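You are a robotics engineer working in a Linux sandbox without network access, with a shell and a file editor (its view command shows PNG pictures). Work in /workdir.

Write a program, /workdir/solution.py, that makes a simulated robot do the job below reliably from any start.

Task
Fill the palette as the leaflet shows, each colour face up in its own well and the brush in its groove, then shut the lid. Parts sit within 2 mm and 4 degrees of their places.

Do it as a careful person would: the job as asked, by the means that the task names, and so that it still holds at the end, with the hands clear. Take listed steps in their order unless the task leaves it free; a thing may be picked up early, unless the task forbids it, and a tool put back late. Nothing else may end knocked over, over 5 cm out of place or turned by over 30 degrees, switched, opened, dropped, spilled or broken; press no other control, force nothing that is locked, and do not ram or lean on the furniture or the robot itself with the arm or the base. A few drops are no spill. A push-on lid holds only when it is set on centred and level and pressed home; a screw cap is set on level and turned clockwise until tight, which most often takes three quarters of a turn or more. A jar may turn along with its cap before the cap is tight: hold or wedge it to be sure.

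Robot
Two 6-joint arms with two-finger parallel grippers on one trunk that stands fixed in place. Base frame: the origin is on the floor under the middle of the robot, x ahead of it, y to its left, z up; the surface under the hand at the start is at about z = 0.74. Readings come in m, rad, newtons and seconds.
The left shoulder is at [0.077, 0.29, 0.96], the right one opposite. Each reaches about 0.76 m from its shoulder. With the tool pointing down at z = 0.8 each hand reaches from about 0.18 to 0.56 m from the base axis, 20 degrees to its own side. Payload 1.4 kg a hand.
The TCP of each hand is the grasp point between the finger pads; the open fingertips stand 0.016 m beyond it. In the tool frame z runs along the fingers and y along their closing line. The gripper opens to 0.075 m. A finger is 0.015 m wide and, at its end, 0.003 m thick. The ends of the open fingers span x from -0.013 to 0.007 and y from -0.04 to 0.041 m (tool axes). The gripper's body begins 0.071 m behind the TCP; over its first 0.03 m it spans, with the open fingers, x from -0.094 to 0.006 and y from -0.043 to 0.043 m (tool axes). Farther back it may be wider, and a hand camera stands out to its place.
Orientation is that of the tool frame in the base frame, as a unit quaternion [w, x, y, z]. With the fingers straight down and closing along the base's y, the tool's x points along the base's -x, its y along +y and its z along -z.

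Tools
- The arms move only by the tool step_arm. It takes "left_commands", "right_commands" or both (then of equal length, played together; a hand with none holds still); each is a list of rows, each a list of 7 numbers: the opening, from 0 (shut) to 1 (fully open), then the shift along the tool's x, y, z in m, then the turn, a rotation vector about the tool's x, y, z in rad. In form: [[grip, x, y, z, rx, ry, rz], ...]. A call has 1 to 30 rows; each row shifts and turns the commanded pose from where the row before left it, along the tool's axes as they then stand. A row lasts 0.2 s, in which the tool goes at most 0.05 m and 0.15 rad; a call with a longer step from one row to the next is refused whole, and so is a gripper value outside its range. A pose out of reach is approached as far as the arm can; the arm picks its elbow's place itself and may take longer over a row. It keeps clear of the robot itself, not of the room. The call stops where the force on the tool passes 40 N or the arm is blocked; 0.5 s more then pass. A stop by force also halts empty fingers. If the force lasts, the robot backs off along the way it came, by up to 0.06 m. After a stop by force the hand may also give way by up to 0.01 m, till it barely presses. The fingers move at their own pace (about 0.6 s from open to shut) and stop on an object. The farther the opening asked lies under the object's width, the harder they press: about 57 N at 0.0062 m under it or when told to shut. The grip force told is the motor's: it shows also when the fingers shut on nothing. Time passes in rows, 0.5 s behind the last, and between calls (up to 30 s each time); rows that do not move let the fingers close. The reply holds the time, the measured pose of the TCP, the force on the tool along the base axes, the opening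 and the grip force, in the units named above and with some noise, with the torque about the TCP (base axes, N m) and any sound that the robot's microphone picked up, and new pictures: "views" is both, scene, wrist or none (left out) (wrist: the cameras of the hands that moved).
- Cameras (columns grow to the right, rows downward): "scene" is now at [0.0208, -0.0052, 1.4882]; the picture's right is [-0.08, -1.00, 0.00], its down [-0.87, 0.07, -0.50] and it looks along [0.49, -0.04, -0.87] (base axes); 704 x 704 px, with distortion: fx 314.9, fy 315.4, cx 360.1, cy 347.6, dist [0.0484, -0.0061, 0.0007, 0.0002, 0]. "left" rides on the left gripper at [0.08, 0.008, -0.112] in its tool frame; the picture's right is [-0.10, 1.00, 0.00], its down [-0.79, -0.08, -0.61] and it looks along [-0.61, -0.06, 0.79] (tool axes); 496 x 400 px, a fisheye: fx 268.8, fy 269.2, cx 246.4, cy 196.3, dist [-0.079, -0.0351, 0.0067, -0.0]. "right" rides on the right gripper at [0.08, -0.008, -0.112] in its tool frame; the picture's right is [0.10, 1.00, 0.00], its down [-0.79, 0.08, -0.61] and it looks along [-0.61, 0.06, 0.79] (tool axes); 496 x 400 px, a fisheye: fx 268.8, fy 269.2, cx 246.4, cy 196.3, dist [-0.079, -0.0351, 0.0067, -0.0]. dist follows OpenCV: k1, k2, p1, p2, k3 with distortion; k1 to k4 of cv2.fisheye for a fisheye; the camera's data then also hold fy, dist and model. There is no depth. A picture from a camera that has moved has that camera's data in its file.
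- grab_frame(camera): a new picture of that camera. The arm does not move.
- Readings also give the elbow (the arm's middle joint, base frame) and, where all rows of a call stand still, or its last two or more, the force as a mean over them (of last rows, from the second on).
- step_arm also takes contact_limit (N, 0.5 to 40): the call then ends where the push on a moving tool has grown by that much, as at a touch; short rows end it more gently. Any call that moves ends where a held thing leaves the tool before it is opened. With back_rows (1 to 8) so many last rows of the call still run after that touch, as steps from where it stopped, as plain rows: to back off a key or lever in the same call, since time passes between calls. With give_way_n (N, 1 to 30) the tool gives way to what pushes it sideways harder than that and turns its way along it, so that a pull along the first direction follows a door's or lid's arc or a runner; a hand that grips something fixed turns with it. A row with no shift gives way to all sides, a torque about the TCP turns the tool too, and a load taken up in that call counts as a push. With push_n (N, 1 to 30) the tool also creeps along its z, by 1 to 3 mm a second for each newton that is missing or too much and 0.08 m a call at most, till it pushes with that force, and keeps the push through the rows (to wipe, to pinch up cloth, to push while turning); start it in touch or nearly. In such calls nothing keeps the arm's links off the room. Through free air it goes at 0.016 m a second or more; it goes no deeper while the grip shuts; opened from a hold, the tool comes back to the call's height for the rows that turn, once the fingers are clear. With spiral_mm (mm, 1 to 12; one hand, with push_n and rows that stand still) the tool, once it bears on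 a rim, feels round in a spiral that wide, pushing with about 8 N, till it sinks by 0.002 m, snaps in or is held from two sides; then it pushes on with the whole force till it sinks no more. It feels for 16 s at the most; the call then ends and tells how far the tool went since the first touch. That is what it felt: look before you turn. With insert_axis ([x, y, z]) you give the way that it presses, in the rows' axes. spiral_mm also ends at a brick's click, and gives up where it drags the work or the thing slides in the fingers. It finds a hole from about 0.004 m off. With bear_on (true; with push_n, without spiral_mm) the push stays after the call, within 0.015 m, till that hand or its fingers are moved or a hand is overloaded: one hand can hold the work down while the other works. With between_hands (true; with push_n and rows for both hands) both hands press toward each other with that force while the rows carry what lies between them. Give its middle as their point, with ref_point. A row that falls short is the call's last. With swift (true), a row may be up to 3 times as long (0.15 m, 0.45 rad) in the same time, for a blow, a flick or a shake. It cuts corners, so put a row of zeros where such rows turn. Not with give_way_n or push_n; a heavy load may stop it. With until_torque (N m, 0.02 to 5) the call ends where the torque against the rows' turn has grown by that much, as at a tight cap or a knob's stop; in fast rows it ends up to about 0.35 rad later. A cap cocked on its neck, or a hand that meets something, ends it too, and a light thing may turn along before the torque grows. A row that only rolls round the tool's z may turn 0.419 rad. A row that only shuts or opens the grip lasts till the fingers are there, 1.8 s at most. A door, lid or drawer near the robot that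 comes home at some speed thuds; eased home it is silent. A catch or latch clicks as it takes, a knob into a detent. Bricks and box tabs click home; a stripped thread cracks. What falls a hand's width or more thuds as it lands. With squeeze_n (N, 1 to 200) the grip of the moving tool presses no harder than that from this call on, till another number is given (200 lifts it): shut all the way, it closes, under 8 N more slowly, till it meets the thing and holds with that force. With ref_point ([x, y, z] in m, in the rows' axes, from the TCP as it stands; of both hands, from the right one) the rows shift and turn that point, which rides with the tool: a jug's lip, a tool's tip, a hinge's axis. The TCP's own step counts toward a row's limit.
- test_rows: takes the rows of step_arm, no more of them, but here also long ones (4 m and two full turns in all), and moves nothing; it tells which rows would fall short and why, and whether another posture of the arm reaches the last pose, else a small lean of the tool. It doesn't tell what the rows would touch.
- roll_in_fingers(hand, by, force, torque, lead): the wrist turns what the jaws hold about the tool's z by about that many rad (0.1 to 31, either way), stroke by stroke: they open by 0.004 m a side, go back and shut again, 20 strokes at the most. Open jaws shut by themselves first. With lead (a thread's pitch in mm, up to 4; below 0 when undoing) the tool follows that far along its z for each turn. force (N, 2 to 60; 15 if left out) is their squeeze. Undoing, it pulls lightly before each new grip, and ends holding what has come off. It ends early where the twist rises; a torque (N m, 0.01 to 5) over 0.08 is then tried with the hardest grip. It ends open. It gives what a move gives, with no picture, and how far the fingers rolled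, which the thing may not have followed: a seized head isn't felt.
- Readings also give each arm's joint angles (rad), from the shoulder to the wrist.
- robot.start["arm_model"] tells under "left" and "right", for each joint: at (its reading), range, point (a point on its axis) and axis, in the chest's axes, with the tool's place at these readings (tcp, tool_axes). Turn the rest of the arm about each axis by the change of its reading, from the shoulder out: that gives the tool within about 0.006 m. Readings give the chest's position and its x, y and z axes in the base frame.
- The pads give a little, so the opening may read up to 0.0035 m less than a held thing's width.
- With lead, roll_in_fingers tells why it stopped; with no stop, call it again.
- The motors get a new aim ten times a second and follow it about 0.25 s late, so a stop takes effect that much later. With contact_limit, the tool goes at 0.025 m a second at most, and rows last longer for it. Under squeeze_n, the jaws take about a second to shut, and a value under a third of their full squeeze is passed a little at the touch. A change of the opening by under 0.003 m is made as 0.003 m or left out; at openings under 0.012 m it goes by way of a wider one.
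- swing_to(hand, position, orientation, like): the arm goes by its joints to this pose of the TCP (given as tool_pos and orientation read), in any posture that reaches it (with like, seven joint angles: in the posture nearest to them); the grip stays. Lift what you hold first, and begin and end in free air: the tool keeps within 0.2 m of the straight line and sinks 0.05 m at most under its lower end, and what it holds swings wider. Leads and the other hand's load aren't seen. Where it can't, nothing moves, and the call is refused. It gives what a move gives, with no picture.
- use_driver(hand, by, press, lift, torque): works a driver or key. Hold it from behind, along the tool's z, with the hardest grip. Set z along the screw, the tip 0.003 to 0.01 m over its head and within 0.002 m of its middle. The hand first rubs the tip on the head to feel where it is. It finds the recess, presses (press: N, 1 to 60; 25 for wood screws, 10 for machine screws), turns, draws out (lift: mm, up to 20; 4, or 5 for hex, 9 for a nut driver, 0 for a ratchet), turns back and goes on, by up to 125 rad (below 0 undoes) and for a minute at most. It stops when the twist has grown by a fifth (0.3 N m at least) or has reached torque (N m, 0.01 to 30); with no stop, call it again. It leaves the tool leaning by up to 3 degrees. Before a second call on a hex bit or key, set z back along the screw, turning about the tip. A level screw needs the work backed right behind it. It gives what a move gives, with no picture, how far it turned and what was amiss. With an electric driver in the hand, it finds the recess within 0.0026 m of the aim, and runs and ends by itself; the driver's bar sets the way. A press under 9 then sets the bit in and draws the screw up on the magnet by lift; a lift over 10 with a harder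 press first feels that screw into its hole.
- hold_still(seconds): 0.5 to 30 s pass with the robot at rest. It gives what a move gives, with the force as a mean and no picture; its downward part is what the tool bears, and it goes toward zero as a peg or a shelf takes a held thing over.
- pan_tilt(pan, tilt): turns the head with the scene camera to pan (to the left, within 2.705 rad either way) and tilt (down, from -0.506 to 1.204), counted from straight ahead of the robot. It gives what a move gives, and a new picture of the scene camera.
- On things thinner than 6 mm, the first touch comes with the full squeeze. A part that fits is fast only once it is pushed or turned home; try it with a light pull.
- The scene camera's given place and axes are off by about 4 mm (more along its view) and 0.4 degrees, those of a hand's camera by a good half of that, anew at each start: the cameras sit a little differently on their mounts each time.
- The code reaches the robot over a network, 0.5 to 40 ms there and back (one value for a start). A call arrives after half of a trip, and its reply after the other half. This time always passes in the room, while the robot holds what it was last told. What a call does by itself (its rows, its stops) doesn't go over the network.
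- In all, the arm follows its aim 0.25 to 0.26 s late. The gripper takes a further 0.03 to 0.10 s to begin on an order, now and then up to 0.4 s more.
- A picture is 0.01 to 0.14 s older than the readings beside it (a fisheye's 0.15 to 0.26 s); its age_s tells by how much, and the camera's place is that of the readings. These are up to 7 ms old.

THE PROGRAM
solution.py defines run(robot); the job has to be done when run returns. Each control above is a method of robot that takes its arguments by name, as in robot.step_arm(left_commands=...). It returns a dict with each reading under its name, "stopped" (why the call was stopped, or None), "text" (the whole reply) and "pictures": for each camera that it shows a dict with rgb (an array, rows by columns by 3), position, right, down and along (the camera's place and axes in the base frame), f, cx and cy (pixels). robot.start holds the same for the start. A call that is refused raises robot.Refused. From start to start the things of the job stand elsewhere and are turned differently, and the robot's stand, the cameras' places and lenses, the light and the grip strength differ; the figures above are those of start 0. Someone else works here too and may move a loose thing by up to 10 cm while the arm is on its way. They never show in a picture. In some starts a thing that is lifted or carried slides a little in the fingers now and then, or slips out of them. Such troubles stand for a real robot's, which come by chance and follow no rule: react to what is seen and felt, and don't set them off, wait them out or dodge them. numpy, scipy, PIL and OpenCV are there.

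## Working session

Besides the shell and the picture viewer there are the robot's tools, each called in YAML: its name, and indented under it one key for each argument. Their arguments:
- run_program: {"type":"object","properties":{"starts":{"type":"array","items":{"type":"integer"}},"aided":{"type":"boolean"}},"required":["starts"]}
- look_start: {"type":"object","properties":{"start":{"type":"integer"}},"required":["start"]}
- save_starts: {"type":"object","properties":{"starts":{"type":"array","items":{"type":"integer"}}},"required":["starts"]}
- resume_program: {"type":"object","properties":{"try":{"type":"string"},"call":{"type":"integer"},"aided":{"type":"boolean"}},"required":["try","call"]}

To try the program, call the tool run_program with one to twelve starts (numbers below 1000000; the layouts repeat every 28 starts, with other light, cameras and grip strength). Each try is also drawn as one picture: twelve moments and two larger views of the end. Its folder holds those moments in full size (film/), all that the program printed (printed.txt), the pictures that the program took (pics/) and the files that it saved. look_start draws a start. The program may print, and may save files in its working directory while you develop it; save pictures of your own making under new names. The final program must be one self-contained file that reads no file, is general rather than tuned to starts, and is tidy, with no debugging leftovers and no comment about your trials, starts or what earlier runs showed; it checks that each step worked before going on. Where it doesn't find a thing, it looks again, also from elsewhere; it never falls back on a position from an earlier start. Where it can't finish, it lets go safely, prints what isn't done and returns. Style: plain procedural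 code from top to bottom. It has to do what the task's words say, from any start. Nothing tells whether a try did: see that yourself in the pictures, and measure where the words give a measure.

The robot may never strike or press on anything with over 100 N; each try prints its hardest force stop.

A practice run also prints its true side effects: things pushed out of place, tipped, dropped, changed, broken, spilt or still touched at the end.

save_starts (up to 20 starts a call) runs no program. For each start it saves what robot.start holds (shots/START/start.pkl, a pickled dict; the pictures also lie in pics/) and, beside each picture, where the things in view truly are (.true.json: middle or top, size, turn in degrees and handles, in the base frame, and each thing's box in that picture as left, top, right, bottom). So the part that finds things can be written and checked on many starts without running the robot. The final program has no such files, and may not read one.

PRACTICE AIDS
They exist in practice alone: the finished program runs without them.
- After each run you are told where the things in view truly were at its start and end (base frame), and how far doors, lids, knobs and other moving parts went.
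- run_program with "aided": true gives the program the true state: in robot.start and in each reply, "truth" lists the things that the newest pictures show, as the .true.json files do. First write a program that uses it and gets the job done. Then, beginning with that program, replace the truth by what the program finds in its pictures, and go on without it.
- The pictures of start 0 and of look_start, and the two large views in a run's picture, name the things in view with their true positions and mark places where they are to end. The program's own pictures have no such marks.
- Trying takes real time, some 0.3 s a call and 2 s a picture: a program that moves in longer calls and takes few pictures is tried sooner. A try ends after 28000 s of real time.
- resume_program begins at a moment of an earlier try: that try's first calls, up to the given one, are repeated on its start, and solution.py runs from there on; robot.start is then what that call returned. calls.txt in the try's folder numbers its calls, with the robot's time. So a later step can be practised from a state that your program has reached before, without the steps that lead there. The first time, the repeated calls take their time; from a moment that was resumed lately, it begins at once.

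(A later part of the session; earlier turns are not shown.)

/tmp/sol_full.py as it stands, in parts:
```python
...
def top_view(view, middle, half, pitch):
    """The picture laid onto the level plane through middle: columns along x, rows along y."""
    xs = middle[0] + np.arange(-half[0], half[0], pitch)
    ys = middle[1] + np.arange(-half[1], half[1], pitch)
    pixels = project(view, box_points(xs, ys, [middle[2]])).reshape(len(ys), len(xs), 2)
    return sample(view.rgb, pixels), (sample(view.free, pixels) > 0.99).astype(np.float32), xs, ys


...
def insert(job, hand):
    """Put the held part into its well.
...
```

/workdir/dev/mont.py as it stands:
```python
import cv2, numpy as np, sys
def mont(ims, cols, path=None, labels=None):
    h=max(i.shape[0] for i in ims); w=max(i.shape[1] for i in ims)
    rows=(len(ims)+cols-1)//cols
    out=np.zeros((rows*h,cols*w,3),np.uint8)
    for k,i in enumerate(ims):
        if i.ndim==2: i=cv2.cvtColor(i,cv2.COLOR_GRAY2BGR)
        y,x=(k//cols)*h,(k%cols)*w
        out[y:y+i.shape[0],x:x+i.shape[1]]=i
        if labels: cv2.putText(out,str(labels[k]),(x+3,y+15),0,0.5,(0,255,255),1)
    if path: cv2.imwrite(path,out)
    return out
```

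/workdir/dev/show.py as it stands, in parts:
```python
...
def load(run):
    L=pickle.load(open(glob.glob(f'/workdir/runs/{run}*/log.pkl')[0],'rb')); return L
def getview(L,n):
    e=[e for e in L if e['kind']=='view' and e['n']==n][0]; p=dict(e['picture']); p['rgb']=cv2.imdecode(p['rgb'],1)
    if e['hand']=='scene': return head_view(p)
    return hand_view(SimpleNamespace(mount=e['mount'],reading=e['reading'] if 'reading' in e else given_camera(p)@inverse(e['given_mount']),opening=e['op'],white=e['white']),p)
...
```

```bash
cd /workdir && cat src/f_job.py src/z_dev.py; cat dev/show.py
```

```text
# ---------------------------------------------------------------- taking and placing

def grasp_pose(hand, part, grasp, seen, on_case):
    """The tool's pose for taking the part, square to what it lies on."""
    normal = hand.case.pose[:3, 2] if on_case else seen[:3, 2] if tilt_of(seen) < 0.13 else UP
    if part.shape is BRUSH:
        normal = unit(UP - seen[:3, 0] * seen[2, 0])
    sideways = unit(np.cross(normal, seen[:3, 0]))
    position = seen[:3, 3]
    if on_case:
        too_low = part.shape.bite + 0.0005 - carry(inverse(hand.case.pose), position)[2]
        position = position + normal * (too_low if part.shape is BRUSH else max(too_low, 0))
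    return frame(position, np.c_[np.cross(sideways, normal), sideways, normal]) @ grasp.tool


def take(job, hand, part, grasp):
    """Pick the part up; tells whether the hand now holds it."""
    on_case = part.loose
    opening = grasp.width + (0.008 if on_case else 0.012)
    pose = best_taking(job, hand, part, grasp)[1]
    part.failed.append(pose @ grasp.tool)
    above = stand_off(hand, job.case, pose @ grasp.tool, opening, 0.045)
    if not travel(job, hand, job.case, above, grip=opening, look=True):
        return False
    if on_case and not see_case(job, hand, search=True):
        return False
    if on_case and part.shape is not BRUSH:
        check_seat(job, hand, part)
    seen = None if part.placed else see_part(job, hand, part, pose)
    if seen is None:
        return False
    say("skew", six(inverse(pose) @ seen), "aim", aim_of(hand, above).round(2))  #DEV
    case = hand.case if on_case else SimpleNamespace(
        pose=shifted(job.case.pose, seen[:3, 3] - pose[:3, 3]), lid=job.case.lid)
    if not np.isfinite(awkwardness(hand, case, grasp_pose(hand, part, grasp, seen, on_case)[None], opening)[0]):
        say("pick infeasible")  #DEV
        return False
    seen = come_round(job, hand, part, grasp, seen, on_case)
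    if seen is not None:
        move(job, hand, grip=0, rest=7, squeeze_n=SQUEEZE, look=True)
        hand.held, hand.grasp = part, SimpleNamespace(**{**vars(grasp), "tool": inverse(seen) @ hand.reading})
        if abs(hand.opening - grasp.width) > 0.004 or not see_held(hand):
            say("BAD GRIP", hand.opening)  #DEV
            hand.held = None
            move(job, hand, grip=opening, rest=3)
        else:
            part.loose = False
            say("shut", hand.opening, six(grasp.tool @ inverse(hand.grasp.tool)), "range %.1f" % hand.dev_range)  #DEV
    back_off(job, hand, case)
    return still_held(hand)


def come_round(job, hand, part, grasp, seen, on_case):
    """Bring the open fingers round the part; gives its pose, or None if that fails."""
    def look_again(point=None, normal=None):
        move(job, hand, look=True)
        now = track_part(hand, part, seen, loose_slack(part.shape))
        if now is None or part.shape is BRUSH:
            return now
        if on_case:
            return pose_on_case(hand, part, now) if see_case(job, hand) else None
        return now if point is None else on_ray(hand.view, now, point, normal)

    if settle(job, hand, shifted(grasp_pose(hand, part, grasp, seen, on_case), 0.011 * UP), (0.002, 0.002), in_air=True):
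        return None
    seen = look_again()
    if seen is not None and part.shape is not BRUSH and not on_case:
        # A light touch on the ground beside the pan tells its height better than the camera does.
        beside = grasp_pose(hand, part, grasp, seen, on_case)[:3, 3] - hand.reading[:3, 3]
        if not touch_down(job, hand, beside * [0.7, 0.7, 1] - 0.005 * UP, 0.02):
            say("NO TOUCH")  #DEV
            return None
        normal = seen[:3, 2] if tilt_of(seen) < 0.13 else UP
        face = lowest_tip(hand, normal) + normal * (part.shape.height + 0.0004)
        if (face - seen[:3, 3]) @ normal > 0.007:
            say("STOPPED HIGH", (face - seen[:3, 3]) @ normal)  #DEV
            return None
        dev_before = seen  #DEV
        seen = look_again(face, normal)
        say("touch", None if seen is None else six(inverse(dev_before) @ seen), "F", hand.force[2], "cmd", ((hand.command - hand.reading)[:3, 3] * 1000).round(1))  #DEV
        relax(job, hand, 1.0)
    for _ in range(3):
        if seen is None or settle(job, hand, grasp_pose(hand, part, grasp, seen, on_case), (0.0012, 0.0009)):
            return None
        seen = look_again(seen[:3, 3])
        if seen is not None:
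            miss = carry(inverse(seen), carry(hand.reading, TIP) - carry(grasp_pose(hand, part, grasp, seen, on_case), TIP) + seen[:3, 3])
            say("round", (miss * 1000).round(1), SETTLE[-2:])  #DEV
            if np.hypot(*miss[:2]) < 0.002 and abs(miss[2]) < 0.0013:
                return seen
    return None


def still_held(hand):
    if hand.held and hand.opening < hand.grasp.width - 0.004:
        say("SLIPPED OUT", hand.held.name, hand.reading[:3, 3].round(3))  #DEV
        hand.held = None
    return hand.held is not None


def let_go(job, hand, case):
    relax(job, hand)
    move(job, hand, grip=hand.grasp.width + 0.005, rest=3)
    hand.held = None
    back_off(job, hand, case, look=True)


def set_down(job, hand):
    """Leave the held part on bare table, to be taken afresh."""
    part = hand.held
    for _ in range(2):
        pose = plan_set_down(job, hand)
        say("set down at", aim_of(hand, pose).round(2))  #DEV
        if travel(job, hand, job.case, shifted(pose, CARRY_HEIGHT * UP)) or not still_held(hand):
            break
        back_off(job, hand, job.case)
    if still_held(hand):
        touch_down(job, hand, (0.012 - CARRY_HEIGHT) * UP, 0.06)
        part.pose, part.failed = hand.reading @ inverse(hand.grasp.tool), []
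        part.set_downs += 1
        let_go(job, hand, job.case)


def approach_well(job, hand):
    """Carry the part to a look at the case from near its well; gives its angle there, or None."""
    part, angle = hand.held, None
    for _ in range(4):
        cost, best = best_entry(hand, hand.case, part, hand.grasp, angle)
        if not np.isfinite(cost):
            say("entry infeasible")  #DEV
            return None
        if angle is not None and abs(wrap(best - angle)) < 0.2:
            return best
        angle = best
        pose = hand.case.pose @ laid_on_rim(part, angle) @ hand.grasp.tool
        above = stand_off(hand, hand.case, pose, hand.opening, CARRY_HEIGHT - 0.004)
        arrived = travel(job, hand, hand.case, above, look=True)
        if not still_held(hand) or (arrived and not see_held(hand)):
            return None
        if not (arrived and case_is_near(job, hand)):
            angle = None
            if not survey(job):
                return None
        else:  #DEV
            say("case skew", six(inverse(job.case.pose) @ hand.case.pose), "%.2f" % hand.dev_share, "aim", aim_of(hand, above).round(2), "cost %.1f" % cost)  #DEV
    return None


def ways_home(hand, angle):
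    """Along which ways, in the case's frame, a finger and then the shut tips are to push the held part home.

    A way that is not needed is zero.
    """
    part = hand.held
    forward, left, _ = turn(UP * (angle + hand.grasp.turn)).T
    sideways = left * np.copysign(part.shape is not BRUSH, left[1])
    if part.shape is ROUND:
        return sideways, np.zeros(3)
    return sideways, min(forward, -forward, key=lambda way: plan_push(hand, hand.case, part, way, ASIDE)[0] - way[1])


def dev_off(hand, angle):  #DEV
    tip = carry(inverse(hand.case.pose), lowest_tip(hand, hand.case.pose[:3, 2]))[2]  #DEV
    return six(inverse(hand.case.pose @ laid_on_rim(hand.held, 0)) @ hand.reading @ inverse(hand.grasp.tool) @ flat_frame(0, 0, 0, -angle)) + " tip %.1f range %.1f share %.2f room %.0f" % (tip * 1000, hand.dev_range, hand.dev_share, 1000 * lid_room(hand.case, hand.reading[None], hull_points(hand.opening))[0])  #DEV
def lay_on_rim(job, hand, angle, offset):
    """Lower the held part onto its well's rim, so far off its middle; tells whether that worked."""
    def goal(gap):
        return hand.case.pose @ laid_on_rim(hand.held, angle, offset + gap * UP) @ hand.grasp.tool

    for gap, slack in [(0.01, (0.002, 0.002))] + [(0.004, (0.001, 0.0015))] * 3:
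        if settle(job, hand, goal(gap), slack, in_air=True):
            return False
        move(job, hand, look=True)
        if not (see_held(hand) and see_case(job, hand)):
            return False
        if gap < 0.005 and np.linalg.norm(carry(goal(gap), TIP)[:2] - carry(hand.reading, TIP)[:2]) < 0.0015:
            break
    return not settle(job, hand, goal(0.001), (0.001, 0.001), tries=6)


def lower_fingers(job, hand, pose, opening):
    """Bring the fingers down to this pose in the case's frame, looking on the way; tells whether they got there."""
    above = stand_off(hand, hand.case, hand.case.pose @ pose, opening, CARRY_HEIGHT)
    if not (travel(job, hand, hand.case, above, grip=opening, look=True) and case_is_near(job, hand)):
        return False
    for rise in (0.014, 0.008):
        before = hand.case.pose
        if settle(job, hand, shifted(before @ pose, rise * UP), (0.002, 0.002), in_air=True):
            return False
        move(job, hand, look=True)
        if not (see_case(job, hand) and close_to(hand.case.pose, before, 0.008, 0.05)):
            return False
    return not settle(job, hand, hand.case.pose @ pose, (0.002, 0.001), tries=6)


def push_home(job, hand, part, way, short):
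    """Push a part that lies so short of its well along way with the shut fingertips."""
    cost, pose = plan_push(hand, hand.case, part, way, short)
    say("push", part.name, way.round(1), "%.1f cost %.1f" % (short * 1000, cost), aim_of(hand, hand.case.pose @ pose).round(2), "askew %.0f" % np.degrees(wrap(yaw_of(pose @ frame(axes=POINTING_DOWN)) - np.arctan2(way[1], way[0]))))  #DEV
    if not np.isfinite(cost):
        return
    if lower_fingers(job, hand, shifted(pose, -(short + 0.004) * way), 0):
        sweep(job, hand, shifted(pose, 0.005 * way), way)
        move(job, hand, look=True)  #DEV
        say("pushed", " ".join(hand.dev_seq), dev_truth(part))  #DEV
    back_off(job, hand, hand.case)


def work_in(job, hand, part, way):
    """Push the part, which the hand has just left at its well, till it is seen to be seated."""
    lookout, opening, short = inverse(hand.case.pose) @ hand.command, hand.grip, ASIDE
    for _ in range(4):
        if way.any():
            push_home(job, hand, part, way, short)
            if part.shape is not BRUSH:
                travel(job, hand, hand.case, hand.case.pose @ lookout, grip=opening, look=True)
        off = check_seat(job, hand, part)
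        if part.placed or off is None or np.linalg.norm(off[:2, 3]) > 0.015:
            return
        way, short = way_to_seat(part, off)


def insert(job, hand):
    """Put the held part into its well.

    The arm cannot hit a well that is so tight. So the part is laid on the rim, a little aside,
    and pushed across: it tips into the well, whose wall then guides it home.
    """
    part = hand.held
    for _ in range(3):
        angle = approach_well(job, hand)
        if angle is None:
            return
        sideways, lengthways = ways_home(hand, angle)
        if lay_on_rim(job, hand, angle, -ASIDE * (sideways + lengthways)):
            say("laid", sideways.round(1), lengthways.round(1), dev_off(hand, angle), SETTLE[-3:])  #DEV
            move(job, hand, grip=hand.grasp.width + 0.005, rest=3)
            hand.held, part.pose, part.loose = None, job.case.pose @ seat_of(part), True
            move(job, hand, look=True)  #DEV
            say("released", dev_truth(part))  #DEV
            if sideways.any():
                end = laid_on_rim(part, angle, 0.005 * sideways - ASIDE * lengthways) @ hand.grasp.tool
                sweep(job, hand, end, sideways)
                move(job, hand, look=True)  #DEV
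                say("swept", " ".join(hand.dev_seq), dev_truth(part))  #DEV
            back_off(job, hand, hand.case, look=True)
            work_in(job, hand, part, lengthways)
            return
        back_off(job, hand, hand.case)
        if not still_held(hand):
            return


def pull_case_nearer(job):
    """Pinch a wall of the case and draw it a little toward the robot."""
    cost, pinch, hand = min(((*plan_case_pull(job, hand), hand) for hand in job.hands), key=lambda plan: plan[0])
    say("PULL", hand.name, cost, six(pinch))  #DEV
    if not np.isfinite(cost):
        return
    if lower_fingers(job, hand, pinch, WALL_OPENING):
        move(job, hand, grip=0, rest=7, squeeze_n=SQUEEZE)
        start = hand.reading
        say("pinched", hand.opening)  #DEV
        for _ in range(30 if hand.opening > 0.003 else 0):
            job.pulled = True
            gone = hand.reading[:3, 3] - start[:3, 3]
            say("  ", (gone * 1000).round(1), (strain_of(hand) * 1000).round(), hand.opening, hand.force)  #DEV
            if gone @ unit(CASE_PULL) > np.linalg.norm(CASE_PULL) or hand.opening < 0.003:
                break
            step = 0.004 * unit(CASE_PULL) - np.clip(0.5 * (gone[2] - 0.001), -0.002, 0.002) * UP
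            if move(job, hand, [shifted(hand.command, step)]):
                break
        relax(job, hand, 0.8)
        move(job, hand, grip=WALL_OPENING, rest=3)
        job.case = hand.case = SimpleNamespace(
            pose=shifted(job.case.pose, (hand.reading - start)[:3, 3] * [1, 1, 0]), lid=job.case.lid)
    back_off(job, hand, hand.case)


def bring_within_reach(job):
    """Pull the case nearer if a step is hard to reach and that helps; a second time only if it must be."""
    for _ in range(3):
        if job.in_reach is job.case:
            return
        cost = hardest_step(job, np.zeros(3))
        say("hardest %.1f" % cost)  #DEV
        if cost > HOPELESS_COST or (cost > HARD_COST and not job.pulled and hardest_step(job, CASE_PULL) < 0.8 * cost):
            pull_case_nearer(job)
            survey(job)
        else:
            job.in_reach = job.case


def transfer(job, part, search):
    """One go at bringing the part into its well, or at least to a better place for that."""
    bring_within_reach(job)
    found = survey(job, part)
    if search or not found:
        found = note_place(job, part, find_part_from_hands(job, part)) or found
    if found and part.shape is BRUSH and part.loose:
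        check_seat(job, None, part)
        found = not part.placed and survey(job, part)
    plan = plan_transfer(job, part) if found else None
    if plan is None:
        say("no plan")  #DEV
        return
    hand, grasp, stop_over = plan
    say("==", part.name, hand.name, "turn %.1f" % grasp.turn, "lean %.0f" % np.degrees(np.arccos(-grasp.tool[2, 2])), "stop" * int(stop_over), job.dev_costs)  #DEV
    if take(job, hand, part, grasp) and not stop_over:
        insert(job, hand)
    if still_held(hand):
        set_down(job, hand)


# ---------------------------------------------------------------- the lid

def shut_lid(job):
    """Lead the lid down from behind and press it till its catch clicks."""
    if not survey(job):
        return False
    case = job.case
    cost, aims, hand = best_lid_push(job, case)
    behind = shifted(aim_poses(aims[0])[0], 0.025 * case.pose[:3, 1])
    say("lid", hand.name, "%.1f" % cost, aims[0].round(2))  #DEV
    if not (np.isfinite(cost) and travel(job, hand, case, stand_off(hand, case, behind, 0, 0.05), grip=0)):
        return False
    job.scene = head_view(job.robot.grab_frame(camera="scene")["pictures"]["scene"])
    dev_scene(job.scene)  #DEV
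    now = find_case_from_head(job)
    if now is not None and not close_to(now, case.pose, 0.015, 0.1):
        return False
    hand.heard = ""
    move(job, hand, [behind], pace=0.008)
    move(job, hand, aim_poses(aims[:-2]), pace=0.008)
    down = SimpleNamespace(pose=case.pose, lid=0.0)
    presses = np.array([[*carry(case.pose, [x, -0.045, 0.025]), aims[-1, 3], lean, 0]
                        for x in np.arange(-0.06, 0.061, 0.02) for lean in np.radians(np.arange(0, 41, 5))])
    costs = awkwardness(hand, down, aim_poses(presses), 0)
    costs += 20 * abs(carry(inverse(case.pose), presses[:, :3])[:, 0])
    move(job, hand, aim_poses(presses[costs.argmin()]), pace=0.01)
    for _ in range(30):
        if move(job, hand, [shifted(hand.command, -0.004 * UP)], rest=2) or "click" in hand.heard:
            break
    say("pressed", hand.force, hand.heard)  #DEV
    back_off(job, hand, down)
    if "click" in hand.heard:
        job.case = down
    return job.case is down


# ---------------------------------------------------------------- the job

def fill(job):
    """Bring the parts into their wells in the leaflet's order; tells whether all are in."""
    for part in job.parts:
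        for go in range(MOST_TRIES):
            if not part.placed:
                transfer(job, part, search=go % 5 == 4)
                dev_save()  #DEV
        if not part.placed:
            return False
    return True


def run(robot):
    parts = [SimpleNamespace(name=name, shape=shape, well=well, colour=colour, pose=None,
                             placed=False, loose=False, failed=[], set_downs=0)
             for name, (shape, well, colour) in LEAFLET.items()]
    hands = [new_hand(robot.start, "left", 1), new_hand(robot.start, "right", -1)]
    job = SimpleNamespace(robot=robot, hands=hands, parts=parts, scene=None,
                          case=None, case_score=0, in_reach=None, pulled=False)
    if not survey(job):
        print("Nothing is done: the palette was not found.")
        return
    for hand in hands:
        calibrate(job, hand)
    filled = fill(job)
    if filled and survey(job):
        for part in parts:
            if well_is_empty(job, part):
                say("NOT IN WELL?", part.name)  #DEV
                part.placed, part.loose = False, True
        filled = fill(job)
    shut = filled and any(shut_lid(job) for _ in range(3))
    for hand in hands:
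        park(job, hand)
    survey(job)  #DEV
    dev_save()  #DEV
    if not shut:
        print("Not done:", ", ".join([part.name for part in parts if not part.placed] + ["shutting the lid"]))
import pickle, time, os  #DEV
DEVLOG = []  #DEV
def dev_call(hand, reply, options):  #DEV
    DEVLOG.append(dict(kind="call", hand=hand.name, t=reply["time_s"], cmd=hand.command, read=hand.reading, F=hand.force, op=hand.opening, stopped=reply["stopped"], options=options, text=reply["text"], truth=reply.get("truth")))  #DEV
    if reply["stopped"] or "heard" in reply["text"] or "sound" in reply["text"]: say("   !", reply["time_s"], hand.name, reply["stopped"], [l for l in reply["text"].split("\n") if "sound" in l or "heard" in l])  #DEV
DEVN = [0]  #DEV
def dev_view(hand):  #DEV
    DEVN[0] += 1  #DEV
    p = dict(hand.view.picture); p["rgb"] = cv2.imencode(".png", p["rgb"])[1]  #DEV
    DEVLOG.append(dict(kind="view", n=DEVN[0], hand=hand.name, picture=p, op=hand.opening, mount=hand.mount, given_mount=hand.given_mount, reading=hand.reading, white=hand.white))  #DEV
def dev_note(kind, **k):  #DEV
    DEVLOG.append(dict(kind=kind, n=DEVN[0], **k))  #DEV
def dev_save():  #DEV
    pickle.dump(DEVLOG, open("log.pkl", "wb"))  #DEV
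def six(pose):  #DEV
    return "[%.2f %.2f %.2f | %.1f %.1f %.1f]" % (*pose[:3, 3] * 1000, *np.degrees(Rotation.from_matrix(pose[:3, :3]).as_rotvec()))  #DEV
def say(*a):  #DEV
    with open("dev.txt", "a") as f: print("#%d" % DEVN[0], *a, file=f)  #DEV
SETTLE = []  #DEV
def dev_scene(view):  #DEV
    DEVN[0] += 1  #DEV
    p = dict(view.picture); p["rgb"] = cv2.imencode(".png", p["rgb"])[1]  #DEV
    DEVLOG.append(dict(kind="view", n=DEVN[0], hand="scene", picture=p))  #DEV
def dev_truth(part):  #DEV
    t = [e["truth"] for e in DEVLOG if e["kind"] == "call"][-1]  #DEV
    if not t: return ""  #DEV
    t = t["things"] if isinstance(t, dict) else t  #DEV
    c = [x for x in t if x["name"] == "palette case"]  #DEV
    if not c: return "?"  #DEV
    C = flat_frame(*c[0]["centre"][:2], 0.751, np.radians(c[0]["yaw"]))  #DEV
    o = [(carry(inverse(C @ flat_frame(*part.well, 0)), x["centre"]) * 1000, x.get("tilt")) for x in t if x["name"].endswith((" pan", "d brush"))]  #DEV
    d, tilt = min(o, key=lambda x: np.linalg.norm(x[0]))  #DEV
    return "TRUTH %s tilt %s" % (d.round(0), tilt)  #DEV
_run = run  #DEV
def run(robot):  #DEV
    try: _run(robot)  #DEV
    finally: dev_save()  #DEV
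import pickle,json,time,sys,glob
sys.path.insert(0,'/workdir/dev')
from mont import mont
exec('\n'.join(open(f).read() for f in sorted(glob.glob('/workdir/src/*.py'))))
np.set_printoptions(suppress=True,linewidth=200)
def parts_(): return {n:SimpleNamespace(name=n,shape=v[0],well=v[1],colour=v[2],placed=False,loose=False,pose=None,failed=[],set_downs=0) for n,v in LEAFLET.items()}
def load(run):
    L=pickle.load(open(glob.glob(f'/workdir/runs/{run}*/log.pkl')[0],'rb')); return L
def getview(L,n):
    e=[e for e in L if e['kind']=='view' and e['n']==n][0]; p=dict(e['picture']); p['rgb']=cv2.imdecode(p['rgb'],1)
    if e['hand']=='scene': return head_view(p)
    return hand_view(SimpleNamespace(mount=e['mount'],reading=e['reading'] if 'reading' in e else given_camera(p)@inverse(e['given_mount']),opening=e['op'],white=e['white']),p)
def draw(L,n,zoom=2,crop=None,over=True):
    v=getview(L,n); im=cv2.resize(v.picture['rgb'][...,::-1],None,fx=zoom,fy=zoom,interpolation=cv2.INTER_CUBIC); P=parts_()
    def dots(pts,c):
        for u in project(v,pts):
            if np.abs(u).max()<3000: cv2.circle(im,tuple(np.round(((u+.5)*zoom-.5)*8).astype(int)),6,c,-1,shift=3)
    if over:
      for e in L:
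        if e.get('n')==n and e['kind']=='case':
            for p in P.values(): dots(carry(e['pose'],outline(p.shape,p.shape.well)[0]+[*p.well,0]),(0,255,0))
            dots(carry(e['pose'],outline(OBLONG,CASE_HALF,.005)[0]),(0,255,0))
        if e.get('n')==n and e['kind']=='part':
            s=P[e['name']].shape; dots(carry(e['pose'],outline(s,s.face)[0]),(255,255,0))
    if crop:
        c=project(v,carry(v.tool,[TIP]))[0]; x,y=int((c[0]-crop[0])*zoom),int((c[1]-crop[1])*zoom); im=im[max(y,0):y+2*crop[1]*zoom,max(x,0):x+2*crop[0]*zoom]
    return im
if __name__=='__main__':
    L=load(sys.argv[1]); ns=eval(sys.argv[2]); z=int(sys.argv[3]) if len(sys.argv)>3 else 1; crop=eval(sys.argv[4]) if len(sys.argv)>4 else None
    ims=[draw(L,n,z,crop,len(sys.argv)<6) for n in ns]
    mont(ims,min(len(ims),max(1,2000//ims[0].shape[1])),'/workdir/view/a.png',list(ns))
```

```bash
cd /workdir && sed -n '/#13[0-9]/,$p' runs/027_start178/dev.txt | cut -c1-170 | head -60; python dev/show.py 027_start178 "[144,145,146,154]" 1 None plain
```

```text
#130 laid [0. 1. 0.] [1. 0. 0.] [-3.83 -4.46 1.84 | 0.1 -0.3 0.3] tip 2.9 range 6.7 share 0.91 room 48 [3, 5, 2]
#131 released TRUTH [-3. -6.  4.] tilt 0
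#132 swept (-9.3 0.4 -2.1|0 0 -0) (-8.7 -0.3 -0.7|0 1 -0) (-7.6 -0.3 -0.3|1 1 0) (-6.2 -0.4 0.3|2 1 -0) (-4.3 -0.3 -0.5|2 1 0) (-2.7 0.2 -0.4|2 1 0) (-0.6 0.1 -0.1|2 1 0)
#133 push yellow [1. 0. 0.] 4.0 cost 1.6 [0.5  0.01 0.75 1.36 0.41 0.05] askew 75
#137 pushed (-13.9 -1.1 0.9|1 2 1) (-12.2 -1.3 -1.9|1 3 3) (-10.1 2.4 0.7|0 -0 2) (-8.7 1.1 -0.5|1 -1 2) (-7.5 1.0 -0.1|1 -1 2) (-6.0 0.6 0.5|2 -2 2) (-5.0 0.3 0.2|3 -2 2
#138 seated? yellow 1.00 [3.65 0.65 -2.40 | 0.1 -1.0 0.4] pinned [0.55 0.51] TRUTH [-1. -1. -1.] tilt 0
#139 head cream 0.38 [ 0.49  -0.342]
#139 == cream right turn 1.6 lean 0 stop [19.7  0.1  9. ]
#140 spot cream 0.82
#140 FIT cream 1 [0.82 1.   0.83]
#140 skew [3.42 -12.78 3.54 | 1.0 0.9 5.5] aim [ 0.49 -0.34  0.79 -0.   -0.    0.  ]
#142 touch [0.69 0.65 -0.11 | -1.1 0.5 0.1] F 2.5 cmd [ 0.1  0.7 -7.8]
#143 round [-1.1  0.   0.4] [3, 8]
#144 shut 0.0469 [0.00 0.57 -0.99 | 0.3 -0.0 -0.0] range -2.3
#144 spot cost 2.5 0.0 0.6 left
#144 set down at [ 0.29 -0.14  0.74  2.09 -0.    0.  ]
#146 head cream 0.19 [ 0.288 -0.151]
#147 head cream 0.21 [ 0.29  -0.139]
#148 head cream 0.22 [ 0.292 -0.143]
#149 head cream 0.19 [ 0.288 -0.151]
#150 spot case 0.32
#150 search left 0.63 [0.503 0.486]
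#150 FIT cream 0 [0.49 0.36 0.41]
#151 spot case 0.34
#151 search left 0.61 [0.515 0.515]
#151 FIT cream 0 [0.59 0.59 0.57]
#152 spot case 0.68
#152 search left 0.34 [0.386 0.082]
#153 search left 0.27 [0.419 0.037]
#154 search left 0.32 [0.409 0.082]
#155 spot case 0.45
#155 search right 0.25 [ 0.466 -0.25 ]
#156 spot case 0.37
#156 search right 0.31 [ 0.465 -0.233]
#157 search right 0.26 [ 0.479 -0.202]
#158 search right 0.33 [0.332 0.045]
#159 search right 0.44 [0.322 0.043]
#159 == cream left turn 0.0 lean 20  [9.9 0.4 8.6]
#160 spot cream 0.49
#160 FIT cream 0 [0.46 0.46 0.52]
#161 head cream 0.39 [0.497 0.507]
#161 == cream left turn 0.0 lean 20  [13.2  1.4  8.6]
#162 spot cream 0.44
#162 FIT cream 0 [0.4  0.39 0.42]
#163 head cream 0.39 [0.497 0.507]
#163 == cream left turn 1.6 lean 20  [14.3  1.4  8.6]
#164 spot cream 0.50
#164 FIT cream 0 [0.35 0.25 0.43]
#165 head cream 0.39 [0.497 0.507]
#166 spot case 0.30
#166 search left 0.64 [0.503 0.485]
#166 FIT cream 0 [0.48 0.36 0.42]
#167 spot case 0.34
#167 search left 0.62 [0.515 0.517]
#167 FIT cream 0 [0.49 0.47 0.47]
#168 search left 0.38 [0.382 0.082]
#169 search left 0.32 [0.422 0.043]
#170 search left 0.32 [0.406 0.084]
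#171 spot case 0.43
#171 search right 0.23 [ 0.467 -0.25 ]
```

View /workdir/view/a.png

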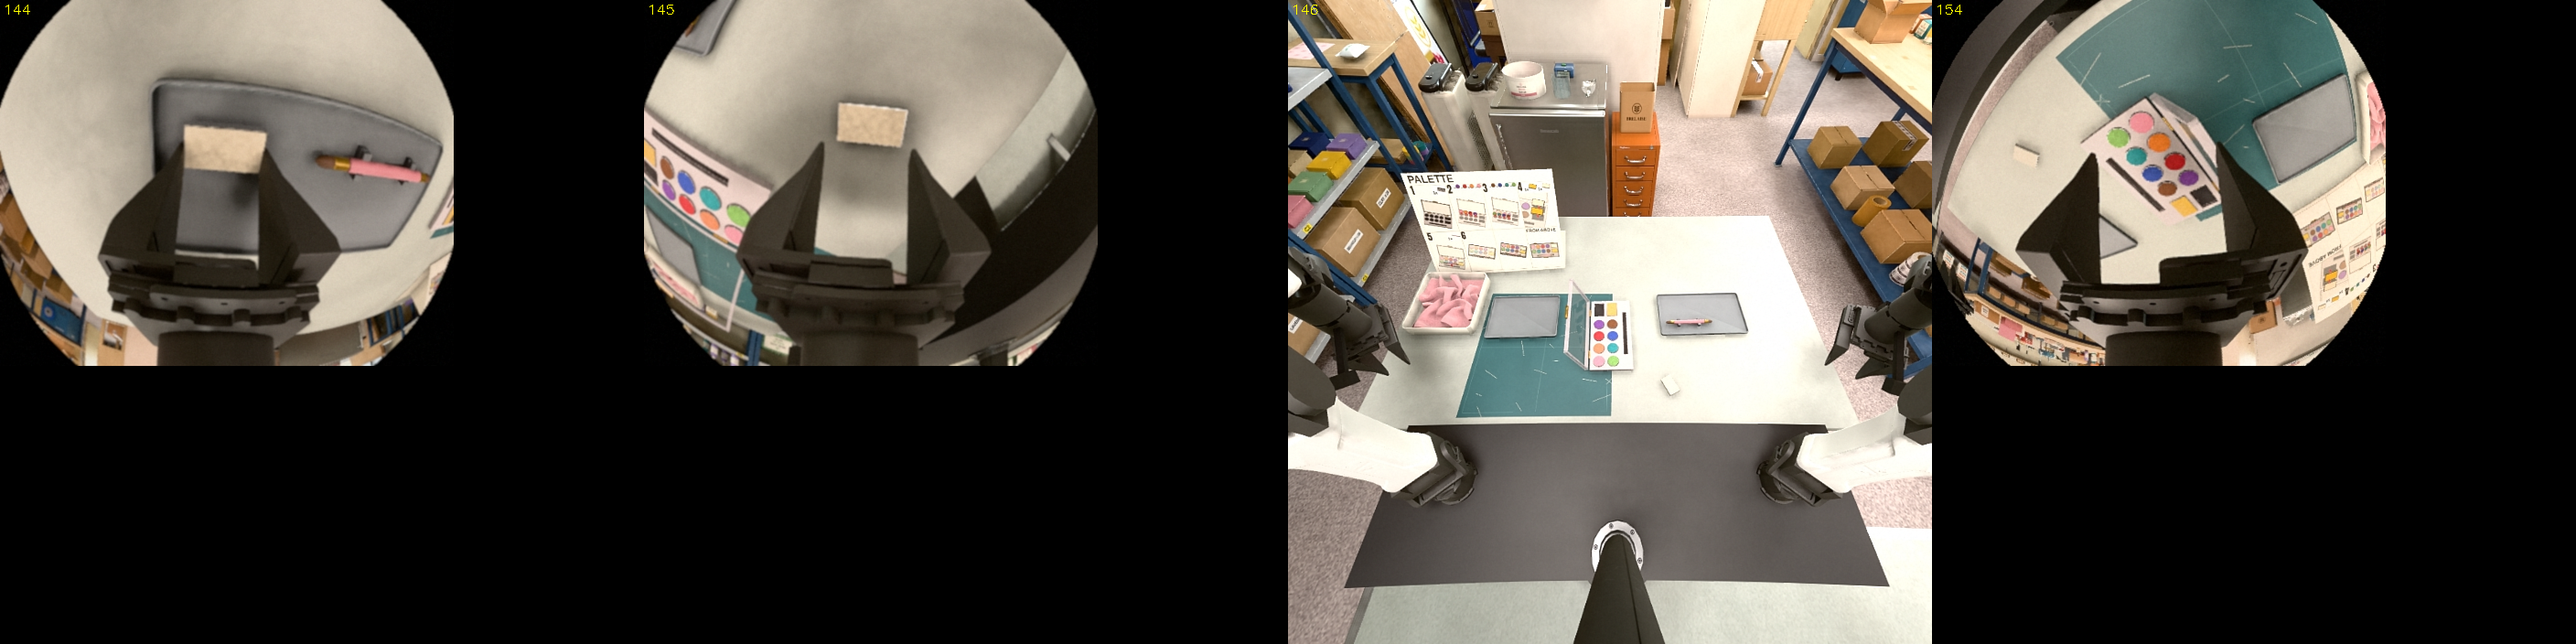

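```bash
cd /workdir && grep -H "head cream" runs/02[0-9]_*/dev.txt | sed 's#runs/##; s#/dev.txt##' | awk '{printf "%s %s %s%s%s | ", $1,$4,$5,$6,$7} NR%4==0{print ""}' | head -60; ls shots | wc -l; ls shots | tr '\n' ' '; du -sh runs; df -h /workdir | tail -1
```

```text
020_start39:#155 0.90 [0.44-0.292] | 020_start39:#162 1.02 [0.3040.123] | 020_start39:#164 1.02 [0.3040.123] | 020_start39:#166 1.02 [0.3040.123] | 
020_start39:#173 0.78 [0.322-0.005] | 020_start39:#175 0.79 [0.322-0.005] | 020_start39:#183 1.02 [0.2950.13] | 020_start39:#185 1.02 [0.2950.13] | 
020_start39:#193 0.76 [0.332-0.014] | 020_start72:#135 0.91 [0.438-0.286] | 020_start72:#143 0.84 [0.311-0.127] | 021_start39:#235 0.90 [0.44-0.292] | 
021_start39:#242 0.76 [0.361-0.021] | 021_start39:#249 1.01 [0.3560.143] | 021_start39:#260 0.74 [0.355-0.012] | 021_start39:#271 1.01 [0.3610.144] | 
021_start39:#286 0.72 [0.6320.031] | 021_start39:#288 0.71 [0.6320.031] | 021_start39:#290 0.71 [0.6320.031] | 021_start39:#292 0.71 [0.6320.031] | 
021_start40:#149 0.86 [0.436-0.392] | 021_start40:#156 1.04 [0.2870.115] | 021_start40:#172 1.05 [0.2860.019] | 021_start40:#181 1.04 [0.2850.116] | 
021_start53:#225 0.91 [0.424-0.396] | 022_start40:#161 0.86 [0.436-0.392] | 022_start53:#149 0.91 [0.424-0.396] | 023_start11:#173 0.81 [0.44-0.288] | 
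023_start13:#162 0.59 [0.48-0.452] | 023_start16:#136 0.67 [0.426-0.29 | 023_start16:#143 0.54 [0.281-0.133] | 023_start16:#152 0.83 [0.2740.271] | 
023_start22:#143 0.91 [0.474-0.338] | 024_start114:#141 0.89 [0.468-0.384] | 024_start115:#155 0.94 [0.486-0.246] | 024_start115:#162 0.85 [0.2930.007] | 
024_start115:#170 0.81 [0.334-0.077] | 024_start115:#178 0.82 [0.30.015] | 024_start115:#185 0.82 [0.334-0.064] | 024_start116:#185 0.82 [0.498-0.446] | 
024_start120:#131 0.83 [0.438-0.308] | 024_start120:#139 1.00 [0.2840.111] | 024_start120:#147 0.71 [0.324-0.086] | 024_start120:#155 1.00 [0.2860.113] | 
024_start120:#163 0.71 [0.323-0.071] | 024_start121:#158 0.84 [0.448-0.458] | 024_start121:#190 0.50 [0.486-0.174] | 024_start122:#138 0.88 [0.48-0.342] | 
024_start122:#145 0.69 [0.343-0.139] | 024_start122:#152 1.03 [0.2840.217] | 024_start124:#141 0.88 [0.436-0.394] | 024_start124:#149 1.02 [0.3050.047] | 
024_start124:#164 0.67 [0.353-0.111] | 024_start124:#173 1.02 [0.3080.049] | 024_start124:#182 0.67 [0.357-0.111] | 024_start124:#188 0.68 [0.357-0.113] | 
024_start127:#178 0.75 [0.444-0.494] | 024_start129:#199 0.88 [0.47-0.454] | 024_start129:#231 0.57 [0.401-0.148] | 024_start133:#150 0.90 [0.42-0.3 | 
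024_start136:#131 0.88 [0.438-0.304] | 024_start136:#138 0.73 [0.294-0.068] | 024_start136:#146 1.02 [0.30.138] | 024_start138:#169 0.89 [0.472-0.516] | 
025_start140:#150 0.87 [0.428-0.394] | 025_start141:#130 0.84 [0.426-0.4 | 025_start144:#172 0.86 [0.5-0.448] | 025_start144:#212 0.48 [0.4680.008] | 
025_start145:#148 0.70 [0.434-0.486] | 025_start145:#184 0.37 [0.468-0.024] | 025_start145:#190 0.38 [0.466-0.024] | 025_start146:#138 0.88 [0.432-0.3 | 
025_start147:#135 0.86 [0.436-0.414] | 025_start154:#123 0.90 [0.43-0.384] | 025_start158:#128 0.79 [0.44-0.442] | 025_start159:#136 0.83 [0.48-0.36] | 
025_start159:#158 0.53 [0.483-0.061] | 025_start163:#142 0.88 [0.444-0.408] | 025_start163:#172 0.53 [0.545-0.091] | 025_start163:#194 0.69 [0.553-0.087] | 
025_start163:#200 1.03 [0.2860.085] | 025_start163:#222 0.54 [0.547-0.089] | 025_start163:#239 0.67 [0.553-0.087] | 025_start163:#247 1.04 [0.2850.084] | 
025_start163:#269 0.53 [0.547-0.089] | 025_start163:#286 0.74 [0.551-0.077] | 025_start163:#299 1.02 [0.3230.101] | 025_start163:#324 0.54 [0.547-0.089] | 
025_start163:#341 0.64 [0.555-0.085] | 025_start165:#137 0.73 [0.41-0.398] | 025_start167:#124 0.87 [0.434-0.298] | 026_start170:#18 0.71 [0.47-0.38] | 
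026_start171:#18 0.56 [0.48-0.248] | 026_start178:#18 0.39 [0.49-0.342] | 027_start144:#157 0.87 [0.498-0.448] | 027_start145:#151 0.70 [0.434-0.486] | 
027_start158:#133 0.79 [0.44-0.442] | 027_start159:#143 0.83 [0.478-0.36 | 027_start163:#149 0.88 [0.444-0.408] | 027_start170:#152 0.69 [0.47-0.38] | 
027_start171:#152 0.55 [0.48-0.248] | 027_start171:#160 0.38 [0.2850.019] | 027_start178:#139 0.38 [0.49-0.342] | 027_start178:#146 0.19 [0.288-0.151] | 
027_start178:#147 0.21 [0.29-0.139] | 027_start178:#148 0.22 [0.292-0.143] | 027_start178:#149 0.19 [0.288-0.151] | 027_start178:#161 0.39 [0.4970.507] | 
027_start178:#163 0.39 [0.4970.507] | 027_start178:#165 0.39 [0.4970.507] | 027_start178:#177 0.34 [0.3440.052] | 027_start178:#178 0.36 [0.3440.054] | 
027_start178:#180 0.35 [0.3440.052] | 027_start178:#181 0.36 [0.3440.054] | 027_start178:#183 0.35 [0.3440.052] | 027_start178:#184 0.36 [0.3440.054] | 
027_start178:#186 0.35 [0.3440.052] | 027_start178:#187 0.36 [0.3440.054] | 027_start178:#189 0.35 [0.3440.052] | 027_start178:#201 0.35 [0.3440.052] | 
027_start178:#203 0.35 [0.3440.052] | 027_start180:#202 0.58 [0.442-0.392] | 027_start183:#154 0.89 [0.442-0.494] | 027_start185:#183 0.83 [0.462-0.432] | 
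027_start188:#130 0.85 [0.412-0.394] | 28
0 1 10 11 12 13 14 15 16 17 18 19 2 20 21 22 23 24 25 26 27 3 4 5 6 7 8 9 9.3G	runs
/dev/vda        252G   12G   70G  15% /
```

```bash
cd /workdir && python - <<'E'
import json
t=json.load(open('shots/0/pics/000_scene.true.json')) if __import__('os').path.exists('shots/0/pics/000_scene.true.json') else None
print(json.dumps(t)[:1500])
E
ls shots/0 shots/0/pics; cat dev/mont.py
```

```text
{"time_s": 0.0, "things": [{"name": "palette case", "centre": [0.453, -0.021, 0.745], "size": [0.232, 0.12, 0.011], "yaw": -41.0, "tilt": 0, "foot_top_z": [0.74, 0.751], "box": [310, 306, 397, 390]}, {"name": "round colour pan", "centre": [0.416, 0.305, 0.748], "size": [0.032, 0.032, 0.008], "yaw": -92.0, "tilt": 0, "foot_top_z": [0.744, 0.751], "box": [224, 359, 238, 371]}, {"name": "round colour pan", "centre": [0.482, -0.284, 0.748], "size": [0.032, 0.032, 0.008], "yaw": -84.0, "tilt": 0, "foot_top_z": [0.744, 0.751], "box": [450, 327, 456, 336]}, {"name": "round colour pan", "centre": [0.482, 0.235, 0.748], "size": [0.032, 0.032, 0.008], "yaw": -92.0, "tilt": 0, "foot_top_z": [0.744, 0.751]}, {"name": "round colour pan", "centre": [0.412, 0.169, 0.748], "size": [0.032, 0.032, 0.008], "yaw": -92.0, "tilt": 0, "foot_top_z": [0.744, 0.751], "box": [277, 356, 290, 369]}, {"name": "round colour pan", "centre": [0.414, 0.237, 0.748], "size": [0.032, 0.032, 0.008], "yaw": -92.0, "tilt": 0, "foot_top_z": [0.744, 0.751]}, {"name": "round colour pan", "centre": [0.484, 0.303, 0.748], "size": [0.032, 0.032, 0.008], "yaw": -92.0, "tilt": 0, "foot_top_z": [0.744, 0.751], "box": [228, 337, 234, 348]}, {"name": "round colour pan", "centre": [0.475, -0.217, 0.748], "size": [0.032, 0.032, 0.008], "yaw": -84.0, "tilt": 0, "foot_top_z": [0.744, 0.751], "box":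 [421, 331, 428, 339]}, {"name": "round colour pan", "centre": [0.48, 0.167, 0.748], "size": [0.032, 0.032, 0.008], "yaw": -92.0, "til
shots/0:
pics
start.pkl

shots/0/pics:
000_left.json
000_left.png
000_left.true.json
000_right.json
000_right.png
000_right.true.json
000_scene.json
000_scene.png
000_scene.true.json
import cv2, numpy as np, sys
def mont(ims, cols, path=None, labels=None):
    h=max(i.shape[0] for i in ims); w=max(i.shape[1] for i in ims)
    rows=(len(ims)+cols-1)//cols
    out=np.zeros((rows*h,cols*w,3),np.uint8)
    for k,i in enumerate(ims):
        if i.ndim==2: i=cv2.cvtColor(i,cv2.COLOR_GRAY2BGR)
        y,x=(k//cols)*h,(k%cols)*w
        out[y:y+i.shape[0],x:x+i.shape[1]]=i
        if labels: cv2.putText(out,str(labels[k]),(x+3,y+15),0,0.5,(0,255,255),1)
    if path: cv2.imwrite(path,out)
    return out
```

```bash
cd /workdir && cat > dev/t17.py <<'E'
import sys; sys.path.insert(0,'dev')
from show import *
import re
D=[]
for r in sorted(glob.glob('runs/02[0-9]_*')):
    try: txt=open(r+'/dev.txt').read()
    except: continue
    ls=re.findall(r'#(\d+) head cream (\S+) \[\s*(\S+)\s+(\S+?)\s*\]',txt)
    if not ls: continue
    L=pickle.load(open(r+'/log.pkl','rb'))
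    last=None
    for n,s,x,y in ls:
        n=int(n); xy=np.array([float(x),float(y)])
        if '178' in r and n>149: continue
        if last is not None and np.linalg.norm(last-xy)<0.004 and '178' not in r: continue
        last=xy
        i=[k for k,e in enumerate(L) if e['kind']=='view' and e['n']==n][0]
        t=[e['truth'] for e in L[i:] if e['kind']=='call' and e['truth']][:1]
        if not t: continue
        t=t[0]; t=t['things'] if isinstance(t,dict) else t
        ob=[o for o in t if o['name'].endswith('pan') and o['size'][0]>0.04]
        if not ob: continue
        o=min(ob,key=lambda o:np.linalg.norm(np.array(o['centre'][:2])-xy))
        if np.linalg.norm(np.array(o['centre'][:2])-xy)>0.03: print('skip',r,n); continue
        case=[c for c in t if c['name']=='palette case']
        D.append(dict(run=r[5:],n=n,e=L[i],truth=o,case=case[0] if case else None,score=float(s)))
pickle.dump(D,open('dev/cream_head.pkl','wb')); print(len(D))
ims=[];lab=[]
for d in D:
    v=getview([d['e']],d['n']); c=d['truth']['centre']
    top=top_view(v,(c[0],c[1],c[2]+0.004),(0.06,0.06),0.001)[0]
    ims.append(np.clip(top*170,0,255).astype(np.uint8)[...,::-1]); lab.append('%s %.2f'%(d['run'][9:],d['score']))
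mont(ims,14,'view/a.png',lab)
E
python dev/t17.py
```

```text
skip runs/020_start39 193
99
```

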